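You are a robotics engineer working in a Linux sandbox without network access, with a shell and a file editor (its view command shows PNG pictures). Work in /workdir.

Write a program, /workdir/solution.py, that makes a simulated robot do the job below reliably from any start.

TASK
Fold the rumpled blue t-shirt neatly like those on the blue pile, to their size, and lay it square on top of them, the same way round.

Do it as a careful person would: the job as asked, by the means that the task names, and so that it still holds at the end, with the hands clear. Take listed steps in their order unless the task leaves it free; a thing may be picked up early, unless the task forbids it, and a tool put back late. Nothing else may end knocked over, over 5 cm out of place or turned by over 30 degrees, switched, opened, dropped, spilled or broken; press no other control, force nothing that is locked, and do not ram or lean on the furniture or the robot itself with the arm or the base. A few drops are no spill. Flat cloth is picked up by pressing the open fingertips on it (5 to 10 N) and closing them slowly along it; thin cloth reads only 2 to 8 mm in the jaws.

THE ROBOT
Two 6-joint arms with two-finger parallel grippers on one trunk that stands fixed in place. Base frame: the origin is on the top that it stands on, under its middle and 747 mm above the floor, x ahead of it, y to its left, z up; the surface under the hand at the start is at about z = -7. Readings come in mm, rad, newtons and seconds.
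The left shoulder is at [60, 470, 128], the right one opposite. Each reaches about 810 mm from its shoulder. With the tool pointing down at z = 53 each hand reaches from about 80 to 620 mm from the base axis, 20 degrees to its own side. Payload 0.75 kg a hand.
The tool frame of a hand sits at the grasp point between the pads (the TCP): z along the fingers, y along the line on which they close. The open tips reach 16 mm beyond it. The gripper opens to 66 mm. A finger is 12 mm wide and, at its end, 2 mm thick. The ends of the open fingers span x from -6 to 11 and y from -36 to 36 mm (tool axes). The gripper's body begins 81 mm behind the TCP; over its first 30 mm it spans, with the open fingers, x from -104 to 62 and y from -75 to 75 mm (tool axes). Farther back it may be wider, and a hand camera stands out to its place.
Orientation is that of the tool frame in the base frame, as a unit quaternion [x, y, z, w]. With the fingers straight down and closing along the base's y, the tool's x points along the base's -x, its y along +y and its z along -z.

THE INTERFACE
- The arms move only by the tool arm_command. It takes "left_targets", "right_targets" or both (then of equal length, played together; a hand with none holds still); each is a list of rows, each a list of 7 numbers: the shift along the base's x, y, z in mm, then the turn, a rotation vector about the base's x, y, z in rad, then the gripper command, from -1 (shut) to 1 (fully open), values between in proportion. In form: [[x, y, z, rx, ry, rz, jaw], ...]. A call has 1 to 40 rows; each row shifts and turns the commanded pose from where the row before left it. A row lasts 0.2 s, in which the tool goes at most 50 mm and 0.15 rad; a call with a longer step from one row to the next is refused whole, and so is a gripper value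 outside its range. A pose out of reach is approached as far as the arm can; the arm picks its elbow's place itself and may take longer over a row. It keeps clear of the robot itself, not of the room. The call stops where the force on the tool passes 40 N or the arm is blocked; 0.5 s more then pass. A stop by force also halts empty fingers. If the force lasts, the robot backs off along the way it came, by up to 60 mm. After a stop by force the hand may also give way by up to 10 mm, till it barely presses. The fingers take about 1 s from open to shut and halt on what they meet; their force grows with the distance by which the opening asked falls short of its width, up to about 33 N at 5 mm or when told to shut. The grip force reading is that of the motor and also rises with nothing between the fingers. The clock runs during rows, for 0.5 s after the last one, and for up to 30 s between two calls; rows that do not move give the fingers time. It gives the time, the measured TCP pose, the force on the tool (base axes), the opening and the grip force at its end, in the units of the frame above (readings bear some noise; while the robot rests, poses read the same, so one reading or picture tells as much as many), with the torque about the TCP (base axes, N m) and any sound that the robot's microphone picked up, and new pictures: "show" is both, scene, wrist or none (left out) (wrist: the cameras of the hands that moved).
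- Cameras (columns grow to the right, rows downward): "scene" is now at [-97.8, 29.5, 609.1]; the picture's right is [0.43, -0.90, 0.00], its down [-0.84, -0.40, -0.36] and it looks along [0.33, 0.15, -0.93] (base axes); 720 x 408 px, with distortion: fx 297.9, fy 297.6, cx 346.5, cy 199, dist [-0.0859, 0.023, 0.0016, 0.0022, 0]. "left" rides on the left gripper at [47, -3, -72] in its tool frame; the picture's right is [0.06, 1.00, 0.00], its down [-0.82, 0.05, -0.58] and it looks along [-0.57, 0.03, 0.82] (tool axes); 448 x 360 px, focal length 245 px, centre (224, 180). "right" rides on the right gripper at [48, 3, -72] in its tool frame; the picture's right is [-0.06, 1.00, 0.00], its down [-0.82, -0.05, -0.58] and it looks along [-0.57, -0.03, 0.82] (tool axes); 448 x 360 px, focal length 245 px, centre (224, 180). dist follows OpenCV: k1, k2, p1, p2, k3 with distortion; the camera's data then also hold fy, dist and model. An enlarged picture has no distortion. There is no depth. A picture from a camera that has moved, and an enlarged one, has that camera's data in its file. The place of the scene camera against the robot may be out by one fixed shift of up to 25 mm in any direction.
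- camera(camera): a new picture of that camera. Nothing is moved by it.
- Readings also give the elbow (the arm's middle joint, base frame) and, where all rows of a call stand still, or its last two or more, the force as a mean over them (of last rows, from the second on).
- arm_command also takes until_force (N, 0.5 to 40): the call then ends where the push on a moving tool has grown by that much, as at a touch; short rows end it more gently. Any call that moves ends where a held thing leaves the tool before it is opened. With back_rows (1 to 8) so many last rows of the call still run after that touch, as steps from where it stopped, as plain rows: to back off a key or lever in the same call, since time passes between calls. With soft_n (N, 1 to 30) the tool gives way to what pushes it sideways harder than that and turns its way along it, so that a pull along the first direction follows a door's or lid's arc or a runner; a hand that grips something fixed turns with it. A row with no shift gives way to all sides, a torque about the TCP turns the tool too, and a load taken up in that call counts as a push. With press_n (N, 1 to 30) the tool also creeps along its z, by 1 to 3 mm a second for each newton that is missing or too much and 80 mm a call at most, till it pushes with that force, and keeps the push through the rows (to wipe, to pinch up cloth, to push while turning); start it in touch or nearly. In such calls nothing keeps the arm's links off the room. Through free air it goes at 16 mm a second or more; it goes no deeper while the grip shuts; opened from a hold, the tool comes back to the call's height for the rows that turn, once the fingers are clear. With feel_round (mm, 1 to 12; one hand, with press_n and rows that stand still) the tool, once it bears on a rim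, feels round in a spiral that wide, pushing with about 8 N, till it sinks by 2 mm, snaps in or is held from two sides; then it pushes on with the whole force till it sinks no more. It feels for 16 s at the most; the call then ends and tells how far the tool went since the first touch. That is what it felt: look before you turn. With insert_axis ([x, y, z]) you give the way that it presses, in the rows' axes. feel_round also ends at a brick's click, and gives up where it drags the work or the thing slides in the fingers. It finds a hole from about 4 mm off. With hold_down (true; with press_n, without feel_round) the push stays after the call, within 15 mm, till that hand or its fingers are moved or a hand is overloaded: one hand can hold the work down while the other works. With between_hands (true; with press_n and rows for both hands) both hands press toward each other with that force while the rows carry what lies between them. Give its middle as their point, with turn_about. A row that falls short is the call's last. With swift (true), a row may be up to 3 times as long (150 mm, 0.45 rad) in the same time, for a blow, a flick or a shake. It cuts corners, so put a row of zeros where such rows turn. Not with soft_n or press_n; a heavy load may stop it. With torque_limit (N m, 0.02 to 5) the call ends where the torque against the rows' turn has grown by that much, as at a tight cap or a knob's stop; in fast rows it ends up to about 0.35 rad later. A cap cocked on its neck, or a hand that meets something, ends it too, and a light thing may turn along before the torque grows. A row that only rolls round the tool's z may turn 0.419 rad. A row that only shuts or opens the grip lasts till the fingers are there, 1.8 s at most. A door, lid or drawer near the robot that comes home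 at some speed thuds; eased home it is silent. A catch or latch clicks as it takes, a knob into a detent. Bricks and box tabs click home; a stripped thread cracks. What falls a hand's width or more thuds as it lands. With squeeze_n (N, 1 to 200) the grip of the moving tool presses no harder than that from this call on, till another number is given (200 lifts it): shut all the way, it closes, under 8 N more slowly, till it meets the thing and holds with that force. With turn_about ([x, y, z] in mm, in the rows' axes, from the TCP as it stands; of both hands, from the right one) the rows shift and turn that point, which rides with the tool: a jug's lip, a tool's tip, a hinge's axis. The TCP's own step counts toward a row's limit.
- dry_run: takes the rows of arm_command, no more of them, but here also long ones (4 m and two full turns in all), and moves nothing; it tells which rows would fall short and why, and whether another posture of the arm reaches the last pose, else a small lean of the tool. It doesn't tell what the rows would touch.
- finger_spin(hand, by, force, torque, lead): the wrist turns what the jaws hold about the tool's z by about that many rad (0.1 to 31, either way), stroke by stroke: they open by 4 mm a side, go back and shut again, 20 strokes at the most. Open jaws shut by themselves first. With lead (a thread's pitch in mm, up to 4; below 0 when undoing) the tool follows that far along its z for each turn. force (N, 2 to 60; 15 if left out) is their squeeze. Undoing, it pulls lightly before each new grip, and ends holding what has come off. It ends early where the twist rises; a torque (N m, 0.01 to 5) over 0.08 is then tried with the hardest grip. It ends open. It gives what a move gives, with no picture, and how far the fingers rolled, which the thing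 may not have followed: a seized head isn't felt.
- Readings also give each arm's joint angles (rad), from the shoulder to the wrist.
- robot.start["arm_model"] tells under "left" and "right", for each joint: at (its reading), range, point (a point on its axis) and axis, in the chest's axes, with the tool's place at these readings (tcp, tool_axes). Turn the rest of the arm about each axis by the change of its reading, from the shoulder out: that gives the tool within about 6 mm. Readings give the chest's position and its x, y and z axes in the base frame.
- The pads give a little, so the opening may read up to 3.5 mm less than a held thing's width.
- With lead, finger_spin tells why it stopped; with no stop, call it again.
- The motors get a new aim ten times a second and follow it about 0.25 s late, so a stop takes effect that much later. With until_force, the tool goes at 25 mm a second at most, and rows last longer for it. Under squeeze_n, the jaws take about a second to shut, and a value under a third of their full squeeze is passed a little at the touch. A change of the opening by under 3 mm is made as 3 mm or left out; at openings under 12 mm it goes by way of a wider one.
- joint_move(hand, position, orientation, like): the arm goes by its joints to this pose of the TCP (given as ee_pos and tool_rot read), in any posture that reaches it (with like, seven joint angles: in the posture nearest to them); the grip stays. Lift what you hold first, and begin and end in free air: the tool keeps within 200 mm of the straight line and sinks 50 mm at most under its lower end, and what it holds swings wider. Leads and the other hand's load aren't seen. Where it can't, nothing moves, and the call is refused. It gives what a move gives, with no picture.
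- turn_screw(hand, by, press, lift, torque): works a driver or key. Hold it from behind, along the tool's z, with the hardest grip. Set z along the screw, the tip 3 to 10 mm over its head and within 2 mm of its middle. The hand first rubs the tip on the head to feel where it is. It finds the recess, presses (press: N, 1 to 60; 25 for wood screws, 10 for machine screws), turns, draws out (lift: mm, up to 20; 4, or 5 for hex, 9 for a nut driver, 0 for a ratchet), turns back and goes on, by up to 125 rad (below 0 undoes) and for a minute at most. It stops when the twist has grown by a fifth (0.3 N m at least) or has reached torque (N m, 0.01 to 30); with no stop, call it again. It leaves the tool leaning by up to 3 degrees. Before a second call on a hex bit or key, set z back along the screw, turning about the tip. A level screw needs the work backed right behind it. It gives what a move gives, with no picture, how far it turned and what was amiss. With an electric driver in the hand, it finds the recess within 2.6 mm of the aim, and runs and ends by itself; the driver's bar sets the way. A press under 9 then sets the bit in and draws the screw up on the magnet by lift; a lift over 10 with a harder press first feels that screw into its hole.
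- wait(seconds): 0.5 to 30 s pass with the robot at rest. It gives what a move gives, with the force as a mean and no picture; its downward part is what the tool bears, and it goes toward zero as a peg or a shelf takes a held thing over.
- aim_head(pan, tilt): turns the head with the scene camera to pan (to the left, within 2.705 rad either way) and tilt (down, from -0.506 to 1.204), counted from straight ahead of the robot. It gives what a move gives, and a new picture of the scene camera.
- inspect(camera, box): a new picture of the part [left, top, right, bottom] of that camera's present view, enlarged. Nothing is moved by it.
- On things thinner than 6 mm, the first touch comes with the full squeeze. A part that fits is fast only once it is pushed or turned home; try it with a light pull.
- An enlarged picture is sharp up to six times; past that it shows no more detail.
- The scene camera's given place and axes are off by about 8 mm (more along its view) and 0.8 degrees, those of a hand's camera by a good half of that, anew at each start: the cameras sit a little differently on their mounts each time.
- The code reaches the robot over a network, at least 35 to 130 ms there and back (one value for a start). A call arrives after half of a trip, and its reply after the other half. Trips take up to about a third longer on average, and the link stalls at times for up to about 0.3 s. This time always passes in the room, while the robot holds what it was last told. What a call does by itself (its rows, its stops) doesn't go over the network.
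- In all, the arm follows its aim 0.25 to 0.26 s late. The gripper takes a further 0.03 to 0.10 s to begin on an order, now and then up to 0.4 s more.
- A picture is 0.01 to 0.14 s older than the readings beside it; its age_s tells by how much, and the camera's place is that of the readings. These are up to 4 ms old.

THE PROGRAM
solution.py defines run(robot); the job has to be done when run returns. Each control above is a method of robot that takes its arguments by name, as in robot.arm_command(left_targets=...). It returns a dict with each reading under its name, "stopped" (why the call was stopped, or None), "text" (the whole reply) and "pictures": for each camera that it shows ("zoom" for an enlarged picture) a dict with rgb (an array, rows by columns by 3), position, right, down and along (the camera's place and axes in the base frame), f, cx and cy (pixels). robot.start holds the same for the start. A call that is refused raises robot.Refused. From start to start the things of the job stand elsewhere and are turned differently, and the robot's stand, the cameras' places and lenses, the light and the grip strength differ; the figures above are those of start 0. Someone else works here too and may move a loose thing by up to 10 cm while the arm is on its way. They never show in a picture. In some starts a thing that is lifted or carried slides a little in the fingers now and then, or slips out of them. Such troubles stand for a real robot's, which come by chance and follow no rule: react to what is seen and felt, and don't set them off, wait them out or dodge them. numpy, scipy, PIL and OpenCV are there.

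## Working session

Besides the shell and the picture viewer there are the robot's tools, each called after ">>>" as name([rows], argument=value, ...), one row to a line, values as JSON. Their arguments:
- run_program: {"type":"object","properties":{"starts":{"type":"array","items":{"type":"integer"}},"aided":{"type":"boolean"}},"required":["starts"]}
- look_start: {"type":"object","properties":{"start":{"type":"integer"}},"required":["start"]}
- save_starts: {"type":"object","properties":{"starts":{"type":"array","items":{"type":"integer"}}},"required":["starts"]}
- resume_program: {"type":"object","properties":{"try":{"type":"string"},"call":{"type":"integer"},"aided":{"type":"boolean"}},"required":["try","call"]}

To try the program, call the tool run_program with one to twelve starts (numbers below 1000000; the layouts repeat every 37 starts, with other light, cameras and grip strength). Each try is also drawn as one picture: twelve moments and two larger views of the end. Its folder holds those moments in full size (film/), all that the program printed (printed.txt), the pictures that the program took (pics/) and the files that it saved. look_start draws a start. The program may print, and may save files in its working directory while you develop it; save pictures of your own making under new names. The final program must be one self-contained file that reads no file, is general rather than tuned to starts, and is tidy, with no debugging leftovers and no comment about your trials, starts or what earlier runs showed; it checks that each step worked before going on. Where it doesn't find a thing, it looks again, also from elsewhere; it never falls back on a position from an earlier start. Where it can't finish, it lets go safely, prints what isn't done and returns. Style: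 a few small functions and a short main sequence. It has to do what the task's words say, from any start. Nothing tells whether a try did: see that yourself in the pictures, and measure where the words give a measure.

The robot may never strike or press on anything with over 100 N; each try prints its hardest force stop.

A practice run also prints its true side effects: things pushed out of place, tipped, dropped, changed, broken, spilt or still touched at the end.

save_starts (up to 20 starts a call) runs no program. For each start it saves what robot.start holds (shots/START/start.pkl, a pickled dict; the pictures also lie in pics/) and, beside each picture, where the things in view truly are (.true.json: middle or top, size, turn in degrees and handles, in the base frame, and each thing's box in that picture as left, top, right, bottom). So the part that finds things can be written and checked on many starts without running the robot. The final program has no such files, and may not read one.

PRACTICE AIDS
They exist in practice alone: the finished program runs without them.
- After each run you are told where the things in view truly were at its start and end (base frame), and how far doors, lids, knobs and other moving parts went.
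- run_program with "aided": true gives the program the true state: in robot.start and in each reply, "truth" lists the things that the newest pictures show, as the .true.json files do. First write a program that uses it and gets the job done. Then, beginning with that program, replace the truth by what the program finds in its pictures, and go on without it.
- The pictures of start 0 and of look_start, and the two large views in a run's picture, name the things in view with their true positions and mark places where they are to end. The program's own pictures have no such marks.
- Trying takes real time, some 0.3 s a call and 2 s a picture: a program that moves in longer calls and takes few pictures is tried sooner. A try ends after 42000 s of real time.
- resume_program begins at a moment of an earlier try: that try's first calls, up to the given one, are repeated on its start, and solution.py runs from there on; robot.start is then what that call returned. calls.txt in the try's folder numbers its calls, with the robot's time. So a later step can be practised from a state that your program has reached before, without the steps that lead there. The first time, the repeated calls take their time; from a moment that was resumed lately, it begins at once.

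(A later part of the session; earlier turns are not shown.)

```bash
cd /workdir; tail -20 runs/044_start39/log.txt; cat dev/wrap.py; cat dev/j4.py
```

```text
survey.park.move #10 t16.6 r17  |l [297,480,233] h-45 t1 F[-8,-1,-7] g20.0  T[[182,-202,-6],[222,-256,-6],[247,-289,-2],[128,-140,-6],[212,-321,-6]]
survey 1.0 [4.e+02 4.e-02] pile [184. 233.] 178.3 191 230 53.0 table -4.0
FAILED n_out(rig)
    ~~~~~~~~^^^^^
  File "solution.py", line 683, in open_out
    span, hang, face_down = trail(rig, pick_up(rig)), DOUBLED, False
                                       ~~~~~~~^^^^^
  File "solution.py", line 672, in pick_up
    take_tip(rig, R)
    ~~~~~~~~^^^^^^^^
  File "solution.py", line 579, in take_tip
    return rig.pinch({hand: place}, outward + 180, 2)
           ~~~~~~~~~^^^^^^^^^^^^^^^^^^^^^^^^^^^^^^^^^
  File "solution.py", line 407, in pinch
    height = self.press(leaning, opening, 8, self.table if level is None else level)
  File "solution.py", line 891, in _pr
    for h,(p,hd) in places.items():
          ^^^^^^
ValueError: too many values to unpack (expected 2)



# ================================================================ DEV ONLY
import time as _time, sys as _sys, traceback as _tb, pickle as _pk
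_T0=_time.time(); _N=[0]
def log(*a): print(*a,file=open('log.txt','a'))
def _where():
    f=_sys._getframe(2); n=[]
    while f and f.f_code.co_name not in('run','job'):
        if f.f_code.co_name[0] not in '_<': n.append(f.f_code.co_name)
        f=f.f_back
    return '.'.join([x for x in n[::-1] if x!='follow'][-3:])
def _state(s,hands=()):
    r=s.now; t=[t for t in r.get('truth') or [] if 'own_corners' in t]
    I=lambda v:str(np.round(v).astype(int).tolist()).replace(' ','')
    return ' '.join([f"#{_N[0]} t{r['time']} r{_time.time()-_T0:.0f} {(r['stopped'] or '')[:80]}"]+[f"|{h[0]} {I(s.tip(h))} h{s.heading(h):.0f} t{np.degrees(np.arccos(np.clip(-s.rot(h).apply([0,0,1])[2],-1,1))):.0f} F{I(s.read(h,'force')*s.mirror)} g{s.read(h,'finger_gap')}" for h in hands]+[' T'+I(np.array(t[0]['own_corners']+[t[0]['neck']])*s.mirror) if t else ''])
class _Count:
    def __init__(s,r): s._r=r
    def __getattr__(s,k):
        v=getattr(s._r,k)
        if k in('start','Refused'): return v
        def f(**kw): _N[0]+=1; return v(**kw)
        return f
_play=Rig.play
def _p(s,rows,**o):
    t0=s.now['time']; _play(s,rows,**o); log(_where(),_state(s,rows))
    n=len(list(rows.values())[0])
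    if s.now['time']-t0<.2*n+.2: log('SHORT',_N[0],n,__import__('re').findall(r'row \d+: ([^;]*; short by [\d.]*)',s.now['text'])[:1])
    t=[t for t in s.now.get('truth') or [] if 'yaw' in t and 'folded' in t['name'] and 'own_corners' not in t]
    if t:
        t=max(t,key=lambda t:t['centre'][2]); p=np.r_[t['centre'],t['yaw']]
        if p[2]>38: _top[1]=dict(centre=list(map(float,t['centre'])),yaw=float(t['yaw']))
        if p[2]>38 and abs(p-_top.setdefault(0,p)).max()>2: log('PILE MOVED',_N[0],_where(),p-_top[0]); _top[0]=p
_top={}
Rig.play=_p
def _save(name,im): cv2.imwrite(f'v{_N[0]:03d}_{name}.png',np.ascontiguousarray(np.nan_to_num(im).clip(0,255).astype(np.uint8)[:,:,::-1]))
_last={}
def _px(p): return (int(CELLS[1]-1-round((p[1]-ORIGIN[1])/CELL)),int(CELLS[0]-1-round((p[0]-ORIGIN[0])/CELL)))
def _flush(): cv2.imwrite(_last['name'],_last['im'][70:410,110:570,::-1])
_sv=shirt_view
def shirt_view(rig,*a,**k):
    view,mask=_sv(rig,*a,**k); im=np.ascontiguousarray(np.nan_to_num(view).astype(np.uint8)[::-1,::-1])
    np.savez_compressed(f'm{_N[0]:03d}.npz',mask=mask,view=np.nan_to_num(view).astype(np.uint8))
    for x in range(-100,600,100):
        for y in range(-500,400,100): cv2.drawMarker(im,_px((x,y)),(255,255,0) if x*y else (255,255,255),0,3)
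    _last.update(im=im,name=f'v{_N[0]:03d}_top.png'); _flush(); return view,mask
def mark(pts,col=(255,0,255)):
    for p in np.reshape(pts,(-1,2)): cv2.circle(_last['im'],_px(p),1,col,-1)
    _flush()
_press=Rig.press
def _pr(s,places,opening,*a,**k):
    if _last:
        for h,(p,hd) in places.items():
            d=unit(hd+90)*opening/2; cv2.line(_last['im'],_px(p-d),_px(p+d),(255,0,0) if h==R else (0,255,0),1)
        _flush()
    return _press(s,places,opening,*a,**k)
Rig.press=_pr
_init=Shirt.__init__
def _i(s,*a,**k):
    _init(s,*a,**k); log('shirt',round(s.match,2),s.pose.round(),round(s.misfit,1),'up' if s.face_up else 'down',s.area)
    for p in s.pose[:2]+turned(RIM[::2],s.pose[2]): cv2.circle(_last['im'],_px(p),0,(255,0,255),-1)
    _flush()
Shirt.__init__=_i
_nh=next_hold
def next_hold(rig,shirt):
    r=_nh(rig,shirt); log('HOLD spots',[shirt.spot(rig.tip(h)[:2]).round().tolist() for h in HANDS],'->',r and (r[0].tolist(),list(r[1]))); return r
_fi=Folded.__init__
def _f(s,*a,**k):
    _fi(s,*a,**k); log('FOLDED turn',s.turn,'near,far,right,left',np.round([s.near,s.far,s.right,s.left]),'size',round(s.far-s.near),round(s.left-s.right))
Folded.__init__=_f
def wr(rig,tag=''):
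    for h in HANDS: _save(f'w{h[0]}',rig.robot.camera(camera=rig.name(h))['pictures'][rig.name(h)]['rgb'])
_hv=Rig.hand_view
def _h(s,h): _last['cam']=_hv(s,h); return _last['cam']
Rig.hand_view=_h
_si=Folded.sighted
def _s(s,rig,h,g,*a):
    r=_si(s,rig,h,g,*a); log('SIGHT',h[0],(r-g).round()); (x,y),hh,n=rig.tip(h)[:2],100,260
    t=np.linspace(hh,-hh,n); im=np.nan_to_num(sample(_last['cam'],at_height(np.stack(np.meshgrid(x+t,y+t,indexing='ij'),-1),rig.table+2))); im=np.ascontiguousarray(im.astype(np.uint8))
    cv2.polylines(im,[np.int32((hh-(turned(s.edge+r,s.turn)-[x,y]))[:,::-1]*n/2/hh)],True,(255,0,0),1); _save(f'w{h[0]}',im); return r
Folded.sighted=_s
_of=Pile.offset
def _o(s,*a):
    r=_of(s,*a); log('OFFSET',None if r is None else r.round()); log('TRUEPILE',_top.get(1)); return r
Pile.offset=_o
_survey=survey
def survey(rig):
    _survey(rig); p=rig.pile
    log('survey',rig.mirror[1],np.round(rig.edge,2),'pile',p.middle.round(),round(p.collar,1),round(p.width),round(p.length),round(p.top,1),'table',round(rig.table,1))
    _pk.dump({k:(dict(v.__dict__,shadow=np.packbits(v.shadow)) if k=='pile' else v) for k,v in rig.__dict__.items() if k not in('robot','now','scene','opening')},open('state.pkl','wb'))
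def resumed(robot,state,n):
    import zlib,base64
    rig=Rig(robot); st=_pk.loads(zlib.decompress(base64.b64decode(state))); _N[0]=n
    p=Pile.__new__(Pile); p.__dict__=st['pile']; p.shadow=np.unpackbits(p.shadow)[:CELLS[0]*CELLS[1]].reshape(CELLS)>0; st['pile']=p; rig.__dict__.update(st)
    open('state.pkl','wb').write(zlib.decompress(base64.b64decode(state)))
    rig.aim(1.15); rig.opening={h:0 if rig.read(h,'finger_gap')<18 else float(rig.read(h,'finger_gap')) for h in HANDS}
    return rig
STATE=None
def run(robot):
    robot=_Count(robot)
    try:
        rig=resumed(robot,*STATE) if STATE else Rig(robot)
        job(rig)
    except Exception as e:
        log('FAILED',_tb.format_exc()[-700:] if not isinstance(e,Setback) else e)
STEPS=8
def job(rig):
    for k in range(3):
        try:
            if rig.pile is None: survey(rig)
            open_out(rig)
            log('== fold_side'); fold_side(rig)
            log('== fold_half'); p=fold_half(rig)
            log('== stack'); stack(rig,p)
            return rig.pile.offset(rig)
        except Setback as e:
            log('SETBACK',e)
            if rig.now['time']>170: return
```

```bash
cd /workdir; wc src/*; cat src/a_vision.py src/b_rig.py
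```

```text
  171  1019  7355 src/a_vision.py
  256  1672 13564 src/b_rig.py
   71   411  3537 src/c_survey.py
   47   358  2841 src/c_z_pattern.py
  156  1009  6893 src/d_unfold.py
  137   940  7151 src/e_fold.py
  838  5409 41341 total
"""Fold the rumpled t-shirt like those on the pile and lay it on top of them.

Lengths are in mm and angles in degrees. All planning is done in a work frame: the base frame,
mirrored where needed so that the pile is on the left.
"""
import cv2
import numpy as np
from scipy import ndimage
from scipy.optimize import least_squares
from scipy.spatial import cKDTree
from scipy.spatial.transform import Rotation

# The robot.
L, R = HANDS = ("left", "right")
OUT = {L: 1, R: -1}
SHOULDER = {L: np.array([60.0, 470, 128]), R: np.array([60.0, -470, 128])}
PLATE = (170, 364)  # front and inner edge of the black plates under the arms
TIP = np.array([2.5, 0, 16])  # fingertips in the tool frame
DOWN = Rotation.from_quat([0, 1, 0, 0])

# Top views are maps of the table with this cell size and extent.
CELL, ORIGIN, CELLS = 2.0, np.array([-200.0, -600.0]), (440, 600)
GRID = ORIGIN + CELL * np.stack(np.indices(CELLS), -1)


class Setback(Exception):
    """A step did not work."""


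# ---------------------------------------------------------------- geometry

def unit(deg):
    return np.array([np.cos(np.radians(deg)), np.sin(np.radians(deg))])


def angle(v):
    return float(np.degrees(np.arctan2(v[1], v[0])))


def wrap(deg, period=360):
    return (deg + period / 2) % period - period / 2


def length(v):
    return np.linalg.norm(v, axis=-1)


def turned(points, deg):
    return np.asarray(points) @ np.array([unit(deg), unit(deg + 90)])


def project(cam, points):
    """Pixels at which a camera sees the points."""
    d = np.asarray(points, float) - cam["position"]
    depth = np.maximum(d @ cam["along"], 1e-3)
    x, y = d @ cam["right"] / depth, d @ cam["down"] / depth
    k1, k2, p1, p2, k3 = cam["dist"]
    r2 = np.minimum(x * x + y * y, 4)
    k = 1 + k1 * r2 + k2 * r2 ** 2 + k3 * r2 ** 3
    x, y = x * k + 2 * p1 * x * y + p2 * (r2 + 2 * x * x), y * k + p1 * (r2 + 2 * y * y) + 2 * p2 * x * y
    return np.stack([cam["cx"] + cam["f"] * x, cam["cy"] + cam["fy"] * y], -1)


def on_plane(cam, pixels, z):
    """Points at height z that a camera sees at the pixels."""
    matrix = np.array([[cam["f"], 0, cam["cx"]], [0, cam["fy"], cam["cy"]], [0, 0, 1]])
    x, y = cv2.undistortPoints(pixels.reshape(-1, 1, 2), matrix, cam["dist"]).reshape(-1, 2).T
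    rays = cam["along"] + np.outer(x, cam["right"]) + np.outer(y, cam["down"])
    return (cam["position"] + rays * (z - cam["position"][2]) / rays[:, 2:])[:, :2]


def sample(cam, points):
    """Colours that a camera sees at a 2-d array of points; NaN outside its picture."""
    uv = project(cam, points).astype(np.float32)
    return cv2.remap(cam["rgb"].astype(np.float32), uv[..., 0], uv[..., 1], cv2.INTER_LINEAR,
                     borderValue=(np.nan,) * 3)


def at_height(points, z):
    points = np.asarray(points, float)
    return np.concatenate([points, np.full(points.shape[:-1] + (1,), z)], -1)


def remounted(cam, error):
    """The camera with a shift of its place and a turn about its own axes applied."""
    axes = Rotation.from_rotvec(error[3:]).as_matrix() @ [cam["right"], cam["down"], cam["along"]]
    return dict(cam, position=cam["position"] + error[:3], right=axes[0], down=axes[1], along=axes[2])


def mounting_error(cam):
    """Shift and turn of the scene camera that put the edges of the arms' plates in their places."""
    front = [([PLATE[0], s * y], [1, 0]) for s in (1, -1) for y in range(PLATE[1] + 8, PLATE[1] + 205, 6)]
    inner = [([x, s * PLATE[1]], [0, -s]) for s in (1, -1) for x in range(-126, PLATE[0] - 7, 6)]
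    points, normals = np.array(front + inner, float).transpose(1, 0, 2)
    error, scale = np.zeros(6), np.array([15, 15, 15, 0.01, 0.01, 0.01])
    for reach in (45, 12, 8):
        guess = remounted(cam, error)
        probes = at_height(points[:, None] + normals[:, None] * np.arange(-reach, reach, 0.5)[:, None], 0)
        warmth = sample(guess, probes) @ [1, 0, -0.5]
        rise = ndimage.gaussian_filter1d(np.nan_to_num(warmth), 2, axis=1, order=1)
        good = np.isfinite(warmth).all(1)
        good &= rise.max(1) > 0.3 * np.percentile(rise.max(1)[good], 70)
        pixels = project(guess, probes[np.arange(len(points)), rise.argmax(1)])[good]

        def misfit(e):
            off = (on_plane(remounted(cam, e), pixels, 0) - points[good]) * normals[good]
            return np.r_[off.sum(1), 1.5 * e / scale]
        error = least_squares(misfit, error, loss="soft_l1" if reach > 20 else "cauchy",
                              f_scale=1.5, x_scale=scale).x
    return error


# ---------------------------------------------------------------- pictures

def blueness(rgb):
    red, green, blue = np.moveaxis(cv2.GaussianBlur(np.nan_to_num(rgb), (0, 0), 0.7) + 6, -1, 0)
    return np.log((green + blue) / (2 * red))


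def blobs(mask, least):
    """Connected parts of a mask of at least so many mm2, holes filled, the largest first."""
    labels, count = ndimage.label(ndimage.binary_opening(ndimage.binary_fill_holes(mask)))
    sizes = np.bincount(labels.ravel())[1:] * CELL ** 2
    return [labels == i + 1 for i in np.argsort(-sizes) if sizes[i] >= least]


def outline(mask):
    """Points along the edge of a blob in a top view."""
    contour = max(cv2.findContours(mask.astype(np.uint8), cv2.RETR_EXTERNAL, cv2.CHAIN_APPROX_NONE)[0], key=len)
    return ORIGIN + CELL * contour[:, 0, ::-1]


def emblem(rgb, cloth):
    """Mask of the yellow print on the cloth."""
    red, green, blue = np.moveaxis(np.nan_to_num(rgb), -1, 0)
    return ndimage.binary_opening(cloth & (red > 1.5 * blue + 10) & (green > 1.3 * blue + 10))


def printed(rgb, cloth):
    """Mask of the whole print on the cloth, with the white lettering."""
    inner, blue, red = ndimage.binary_erosion(cloth, iterations=3), blueness(rgb), rgb[..., 0]
    return inner & (blue < 0.5 * np.median(blue[inner])) & (red > 1.5 * np.median(red[inner]))


def far_edge(rgb):
    """The table's far edge as (x at y = 0, dx/dy): the nearest line that is no longer table-coloured."""
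    logs = np.log(cv2.GaussianBlur(rgb, (0, 0), 1.5) + 8)
    cloth = ndimage.binary_dilation(ndimage.binary_fill_holes(blueness(rgb) > 0.3), iterations=8)
    known = np.isfinite(logs[..., 0]) & ~cloth
    known &= (np.abs(GRID[..., 1]) < 420) & (GRID[..., 0] > 190)
    change = logs - np.median(logs[known & (GRID[..., 0] < 250)], axis=0)
    other = (change[..., 0] < -0.55) | (np.abs(change[..., 0] - change[..., 2]) > 0.3) | (change[..., 1] < -0.55)
    x, y = GRID[known].T
    found = []
    for slope in np.arange(-0.2, 0.2, 0.01):
        rows = ((x - slope * y) / 4).astype(int)
        share = np.bincount(rows, other[known]) / (np.bincount(rows) + 20)
        first = np.argmax(share > 0.2) if share.max() > 0.2 else len(share) - 3
        found.append((first + share[first + 1] - share[first - 2], 4.0 * first, slope))
    return max(found)[1:]


def corners(mask, radius=45):
    """Tips of a blob as (point, outward direction), the sharpest first."""
    edge, inside = outline(mask), GRID[mask]
    near = cKDTree(inside).query_ball_point(edge, radius)
    found = []
    for i in np.argsort([len(n) for n in near]):
        if len(near[i]) * CELL ** 2 < 0.42 * np.pi * radius ** 2 and all(length(edge[i] - p) > radius for p, _ in found):
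            found.append((edge[i], angle(edge[i] - inside[near[i]].mean(0))))
    return found


# ---------------------------------------------------------------- the robot

# Balls (x, y, z from the fingertips in tool axes; radius) that enclose the body of a gripper.
BODY = np.array([[-87, 0, -126, 35], [0, 45, -116, 32], [0, -45, -116, 32], [45, 0, -96, 22],
                 [0, 28, -62, 19], [0, -28, -62, 19], [0, 0, -166, 40], [0, 0, -216, 40]], float)
POLE = np.array([-0.27, 0, 0.96])  # the head's pole leans back from the origin


def off_column(points, top):
    return length(np.maximum(points - top, [-np.inf, -np.inf, 0]))


def off_pole(points):
    """Distance from the head's pole and from the turret at its foot."""
    return np.minimum(length(points - (points @ POLE)[..., None] * POLE) - 48, off_column(points, [0, 0, 60]) - 58)


def arm_faults(hand, tip, heading, turns, longest):
    """By how much an arm would pass each of its limits, for several orientations of its hand."""
    across, along = turns.apply([0, 1, 0]), turns.apply([0, 0, 1])
    wrist = tip - SHOULDER[hand] + BODY[-1, 2] * along
    reach, out, bearing = length(wrist), length(wrist[:, :2]), angle(tip - SHOULDER[hand])
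    slope = np.arctan2(out, wrist[:, 2]) + np.arccos(np.clip(reach / 600 - 6 / reach, -1, 1))
    forearm = np.c_[wrist[:, :2] * (np.sin(slope) / out)[:, None], np.cos(slope)]
    bend, hinge = np.arccos(np.clip((forearm * along).sum(1), -1, 1)), np.cross(forearm, along)
    twist = np.degrees(np.arctan2((np.cross(hinge, across) * along).sum(1), (hinge * across).sum(1)))
    twist = wrap(bearing - heading) + wrap(twist - bearing + heading)
    clearance = off_pole((SHOULDER[hand] + wrist)[:, None] - forearm[:, None] * np.c_[0:180:30]).min(1)
    return [reach - longest, 100 - wrist[:, :2] @ unit(bearing), 200 * (bend - 2.1), 400 * (0.3 - bend),
            400 * (along[:, 2] - forearm[:, 2] + 0.34 - 0.8 * bend), np.abs(twist) - 170, 38 - clearance]


class Rig:
    """The robot and what it knows of the room, in the work frame."""

    def __init__(self, robot):
        self.robot, self.now = robot, dict(robot.start)
        self.mirror = np.ones(3)
        self.opening, self.pitch = {L: 40, R: 40}, {L: 0, R: 0}
        self.error = np.zeros(6)
        self.blue = 0.33
        self.table, self.edge, self.pile = -4.0, (1000.0, 0.0), None
        self.scene = None

    def name(self, hand):
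        return hand if self.mirror[1] > 0 else HANDS[hand == L]

    def read(self, hand, what):
        return np.array(self.now[f"{self.name(hand)}_{what}"], float)

    def rot(self, hand):
        return Rotation.from_quat(self.read(hand, "tool_rot") * np.r_[self.mirror * self.mirror[1], 1])

    def tip(self, hand):
        return self.read(hand, "ee_pos") * self.mirror + self.rot(hand).apply(TIP)

    def heading(self, hand):
        return wrap(angle(self.rot(hand).apply([0, 1, 0])) - 90)

    def span(self):
        return length(self.tip(L) - self.tip(R))

    def holds(self, hand):
        return 0.15 < self.read(hand, "finger_gap") < 25

    def room(self, point):
        """Distance of a point from the table's far edge."""
        point = np.asarray(point)
        return self.edge[0] + self.edge[1] * point[..., 1] - point[..., 0]

    def away(self):
        """The direction for laying out: square to the far edge where that is near."""
        return -angle([1, self.edge[1]]) * np.clip((560 - self.edge[0]) / 80, 0, 1)

    # -- looking

    def camera(self, picture, error=None):
        cam = {k: np.asarray(picture[k], float) for k in ("position", "right", "down", "along", "f", "cx", "cy")}
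        dist = picture.get("dist")
        cam.update(rgb=picture["rgb"], fy=picture.get("fy", cam["f"]),
                   dist=np.zeros(5) if dist is None else np.array(dist, float))
        cam = remounted(cam, self.error if error is None else error)
        return dict(cam, **{k: cam[k] * self.mirror for k in ("position", "right", "down", "along")})

    def aim(self, tilt):
        self.now.update(self.robot.aim_head(pan=0.0, tilt=tilt))
        self.scene = self.now["pictures"]["scene"]
        return self.camera(self.scene)

    def look(self, points, tilt=1.15):
        """An enlarged picture of the scene camera that takes in the points."""
        if abs(self.now["head pan, tilt"][1] - tilt) > 0.03:
            self.aim(tilt)
        pixels = project(self.camera(self.scene), points).reshape(-1, 2)
        size = self.scene["rgb"].shape[1::-1]
        box = [*np.maximum(pixels.min(0), 0), *np.minimum(pixels.max(0), size)]
        return self.camera(self.robot.inspect(camera="scene", box=[int(v) for v in box])["pictures"]["zoom"])

    def hand_view(self, hand):
        """A picture of a hand's camera, without the part that the fingers fill."""
        name = self.name(hand)
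        cam = self.camera(self.robot.camera(camera=name)["pictures"][name], np.zeros(6))
        return dict(cam, rgb=cam["rgb"][:int(project(cam, self.tip(hand))[1]) - 8])

    # -- planning

    def options(self, hand, tip, heading, roll=0, strict=False):
        """Orientations of a hand, their costs and the places of the gripper's balls, the best first.

        The hand closes across its heading, pitches along it and rolls about it (fingers to its left).
        """
        pitches, rolls = (a.ravel() for a in np.meshgrid(np.r_[-72:91:3], roll if strict else np.r_[-70:71:5]))
        turns = Rotation.from_euler("ZXY", np.c_[np.full(len(rolls), heading), rolls, -pitches], degrees=True) * DOWN
        tip = np.asarray(tip, float)
        balls = tip + np.einsum("nij,kj->nki", turns.as_matrix(), BODY[:, :3])
        gaps = [balls[..., 2] - 5, off_pole(balls), off_column(balls, SHOULDER[hand]) - 100]
        if self.edge[0] > 540:
            gaps.append(self.room(balls) - 10)
        if self.pile is not None:
            gaps.append(np.hypot(self.pile.distance(balls[..., :2]), np.maximum(balls[..., 2] - self.pile.top, 0)) - 8)
        faults = [(BODY[:, 3] - gap).max(1) for gap in gaps] + arm_faults(hand, tip, heading, turns, 585 - 0.07 * tip[2])
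        fault = np.max(faults, axis=0).clip(max(26 - off_pole(tip), 0))
        costs = ((pitches - self.pitch[hand]) ** 2 + 3 * (rolls - roll) ** 2) / 40 + 30 * fault
        best = np.argsort(costs)[:150]
        return turns[best], costs[best], balls[best]

    def poses(self, stage):
        """The poses for a stage, which gives a place and a heading for each hand, with the hands apart."""
        turns, costs, balls = zip(*[self.options(h, *goal) for h, goal in stage.items()])
        best = [0] * len(stage)
        if len(stage) == 2 and length(balls[0][0, 0] - balls[1][0, 0]) < 400:
            gaps = length(balls[0][:, None, :, None] - balls[1][None, :, None]) - BODY[:, 3] - BODY[:, 3:]
            total = costs[0][:, None] + costs[1] + 30 * np.maximum(20 - gaps.min((2, 3)), 0)
            best = np.unravel_index(total.argmin(), total.shape)
        return {h: (np.asarray(stage[h][0], float), t[int(i)]) for h, t, i in zip(stage, turns, best)}

    def stance(self, hand, point, headings):
        """The heading nearest to one of the given ones in which a hand can pinch at a point."""
        bearing = angle(point - SHOULDER[hand][:2])
        found = []
        for off in range(-90, 90, 10):
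            for heading in np.add(headings, off):
                twist = abs(wrap(heading - bearing))
                cost = self.options(hand, [*point, self.table], heading, 0, True)[1][0]
                found.append((0.4 * cost + abs(off) + 0.1 * twist + 5 * max(twist - 140, 0), wrap(heading)))
        cost, heading = min(found)
        if cost > 250:
            raise Setback("a place to be pinched is out of reach")
        return heading

    # -- moving

    def play(self, rows, **options):
        jaws = {h: float(np.clip(self.opening[h] / 33 - 1, -1, 1)) for h in rows}
        flip = np.r_[self.mirror, self.mirror * self.mirror[1]]
        targets = {f"{self.name(h)}_targets": [[*map(float, flip * r), jaws[h]] for r in rows[h]] for h in rows}
        self.now.update(self.robot.arm_command(**targets, **options))

    def follow(self, poses, step=45):
        """Take the fingertips along straight lines through the poses, leaving out one that is beyond reach."""
        state = {h: (self.tip(h), self.rot(h)) for h in poses[0]}
        held = [h for h in state if self.opening[h] == 0 and self.holds(h)]
        rows = {h: [] for h in state}
        for pose in poses:
            legs = {h: (p - state[h][0], (r * state[h][1].inv()).as_rotvec()) for h, (p, r) in pose.items()}
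            count = int(max(max(length(v) / step, length(w) / 0.14) for v, w in legs.values())) + 1
            for h, (shift, turn) in legs.items():
                for _ in range(count):
                    p, r = state[h]
                    state[h] = p + shift / count, Rotation.from_rotvec(turn / count) * r
                    rows[h].append([*(shift / count + r.apply(TIP) - state[h][1].apply(TIP)), *(turn / count)])
        for i in range(0, len(rows[h]), 40):
            self.play({h: r[i:i + 40] for h, r in rows.items()})
            if not all(self.holds(h) for h in held):
                raise Setback("the shirt slipped out of the fingers")
            if self.now["stopped"]:
                break
        off = [max(length(self.tip(h) - pose[h][0]) for h in pose) for pose in poses]
        if off[-1] > 50:
            if self.now["stopped"] or len(poses) == 1:
                raise Setback("an arm did not get to its place")
            self.follow(poses[min(np.argmin(off) + 1, len(poses) - 1):], step)

    def move(self, *stages, **options):
        """Go through the stages, planning the hands' poses along the longer legs as well."""
        last, way = {h: (self.tip(h), self.heading(h)) for h in stages[0]}, []
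        for stage in stages:
            legs = {h: (goal[0] - last[h][0], wrap(goal[1] - last[h][1])) for h, goal in stage.items()}
            for part in np.linspace(0, 1, int(max(length(v) for v, _ in legs.values()) / 170) + 2)[1:-1]:
                way.append({h: (last[h][0] + part * v, last[h][1] + part * w) for h, (v, w) in legs.items()})
            way.append(stage)
            last = {h: (np.array(goal[0]), goal[1]) for h, goal in stage.items()}
        self.follow([self.poses(stage) for stage in way], **options)

    def settle(self, stage):
        """Go to a stage, and make up for what the soft joints fall short by."""
        poses = self.poses(stage)
        for _ in range(3):
            self.follow([poses], 15)
            if all(length((self.tip(h) - place)[:2]) < 6 for h, (place, _) in poses.items()):
                break

    def shift(self, shifts, **options):
        self.follow([{h: (self.tip(h) + v, self.rot(h)) for h, v in shifts.items()}], **options)

    def grip(self, hands, opening, rows=1, **options):
        self.opening.update(dict.fromkeys(hands, opening))
        self.play({h: np.zeros((rows, 6)) for h in hands}, **options)

    def press(self, places, opening, force, level):
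        """Set the fingertips down at a point, with a heading and a roll for each hand; gives the height they reach."""
        def above(z):
            return {h: ([*point, level + z], heading, roll, True) for h, (point, heading, roll) in places.items()}
        self.opening.update(dict.fromkeys(places, opening))
        if any(length(self.tip(h) - goal[0]) > 45 for h, goal in above(8).items()):
            self.move(above(110), above(45))
        self.settle(above(10))
        for _ in range(9):
            before = np.array([self.tip(h)[2] for h in places])
            self.grip(places, opening, 5, press_n=force, insert_axis=[0, 0, -1])
            heights = np.array([self.tip(h)[2] for h in places])
            if max(before - heights) < force:
                return heights.min()
        raise Setback("the fingers found no surface")

    def pinch(self, places, inward=0, lean=0, level=None):
        """Pinch up the cloth, with the fingers leaning inward so that both of them touch at its edge.

        A hand that comes up empty tries again more widely and with another lean.
        """
        empty = places
        for opening, more in ((40, 0), (48, 7), (56, -7), (66, 0)):
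            leaning = {h: (p, heading, (lean + more) * np.copysign(1, wrap(inward - heading))) for h, (p, heading) in empty.items()}
            height = self.press(leaning, opening, 8, self.table if level is None else level)
            if level is None:
                self.table = (self.table + np.clip(height - 1, -15, 8)) / 2
            self.grip(empty, 0)
            empty = {h: place for h, place in places.items() if not self.holds(h)}
            if not empty:
                return self.shift(dict.fromkeys(places, [0, 0, 35]))
        raise Setback("the fingers did not catch the cloth")

    def release(self, hands, brush=None):
        """Let go and back off along the fingers, after brushing the pinched cloth over in a direction."""
        self.grip(hands, 26)
        if brush is not None:
            self.move({h: (self.tip(h) + [*(38 * unit(brush)), 3], self.heading(h)) for h in hands}, step=15)
        self.move({h: (self.tip(h) + [0, 0, 50] - self.rot(h).apply([0, 0, 45]), self.heading(h)) for h in hands}, step=30)
        self.pitch = {L: 0, R: 0}

    def park(self, hands=HANDS):
        """Move up and out of the camera's way."""
        self.move({h: (np.maximum(self.tip(h), [-np.inf, -np.inf, 150]), self.heading(h)) for h in hands},
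                  {h: ([300, 480 * OUT[h], 240], -45 * OUT[h]) for h in hands})
```

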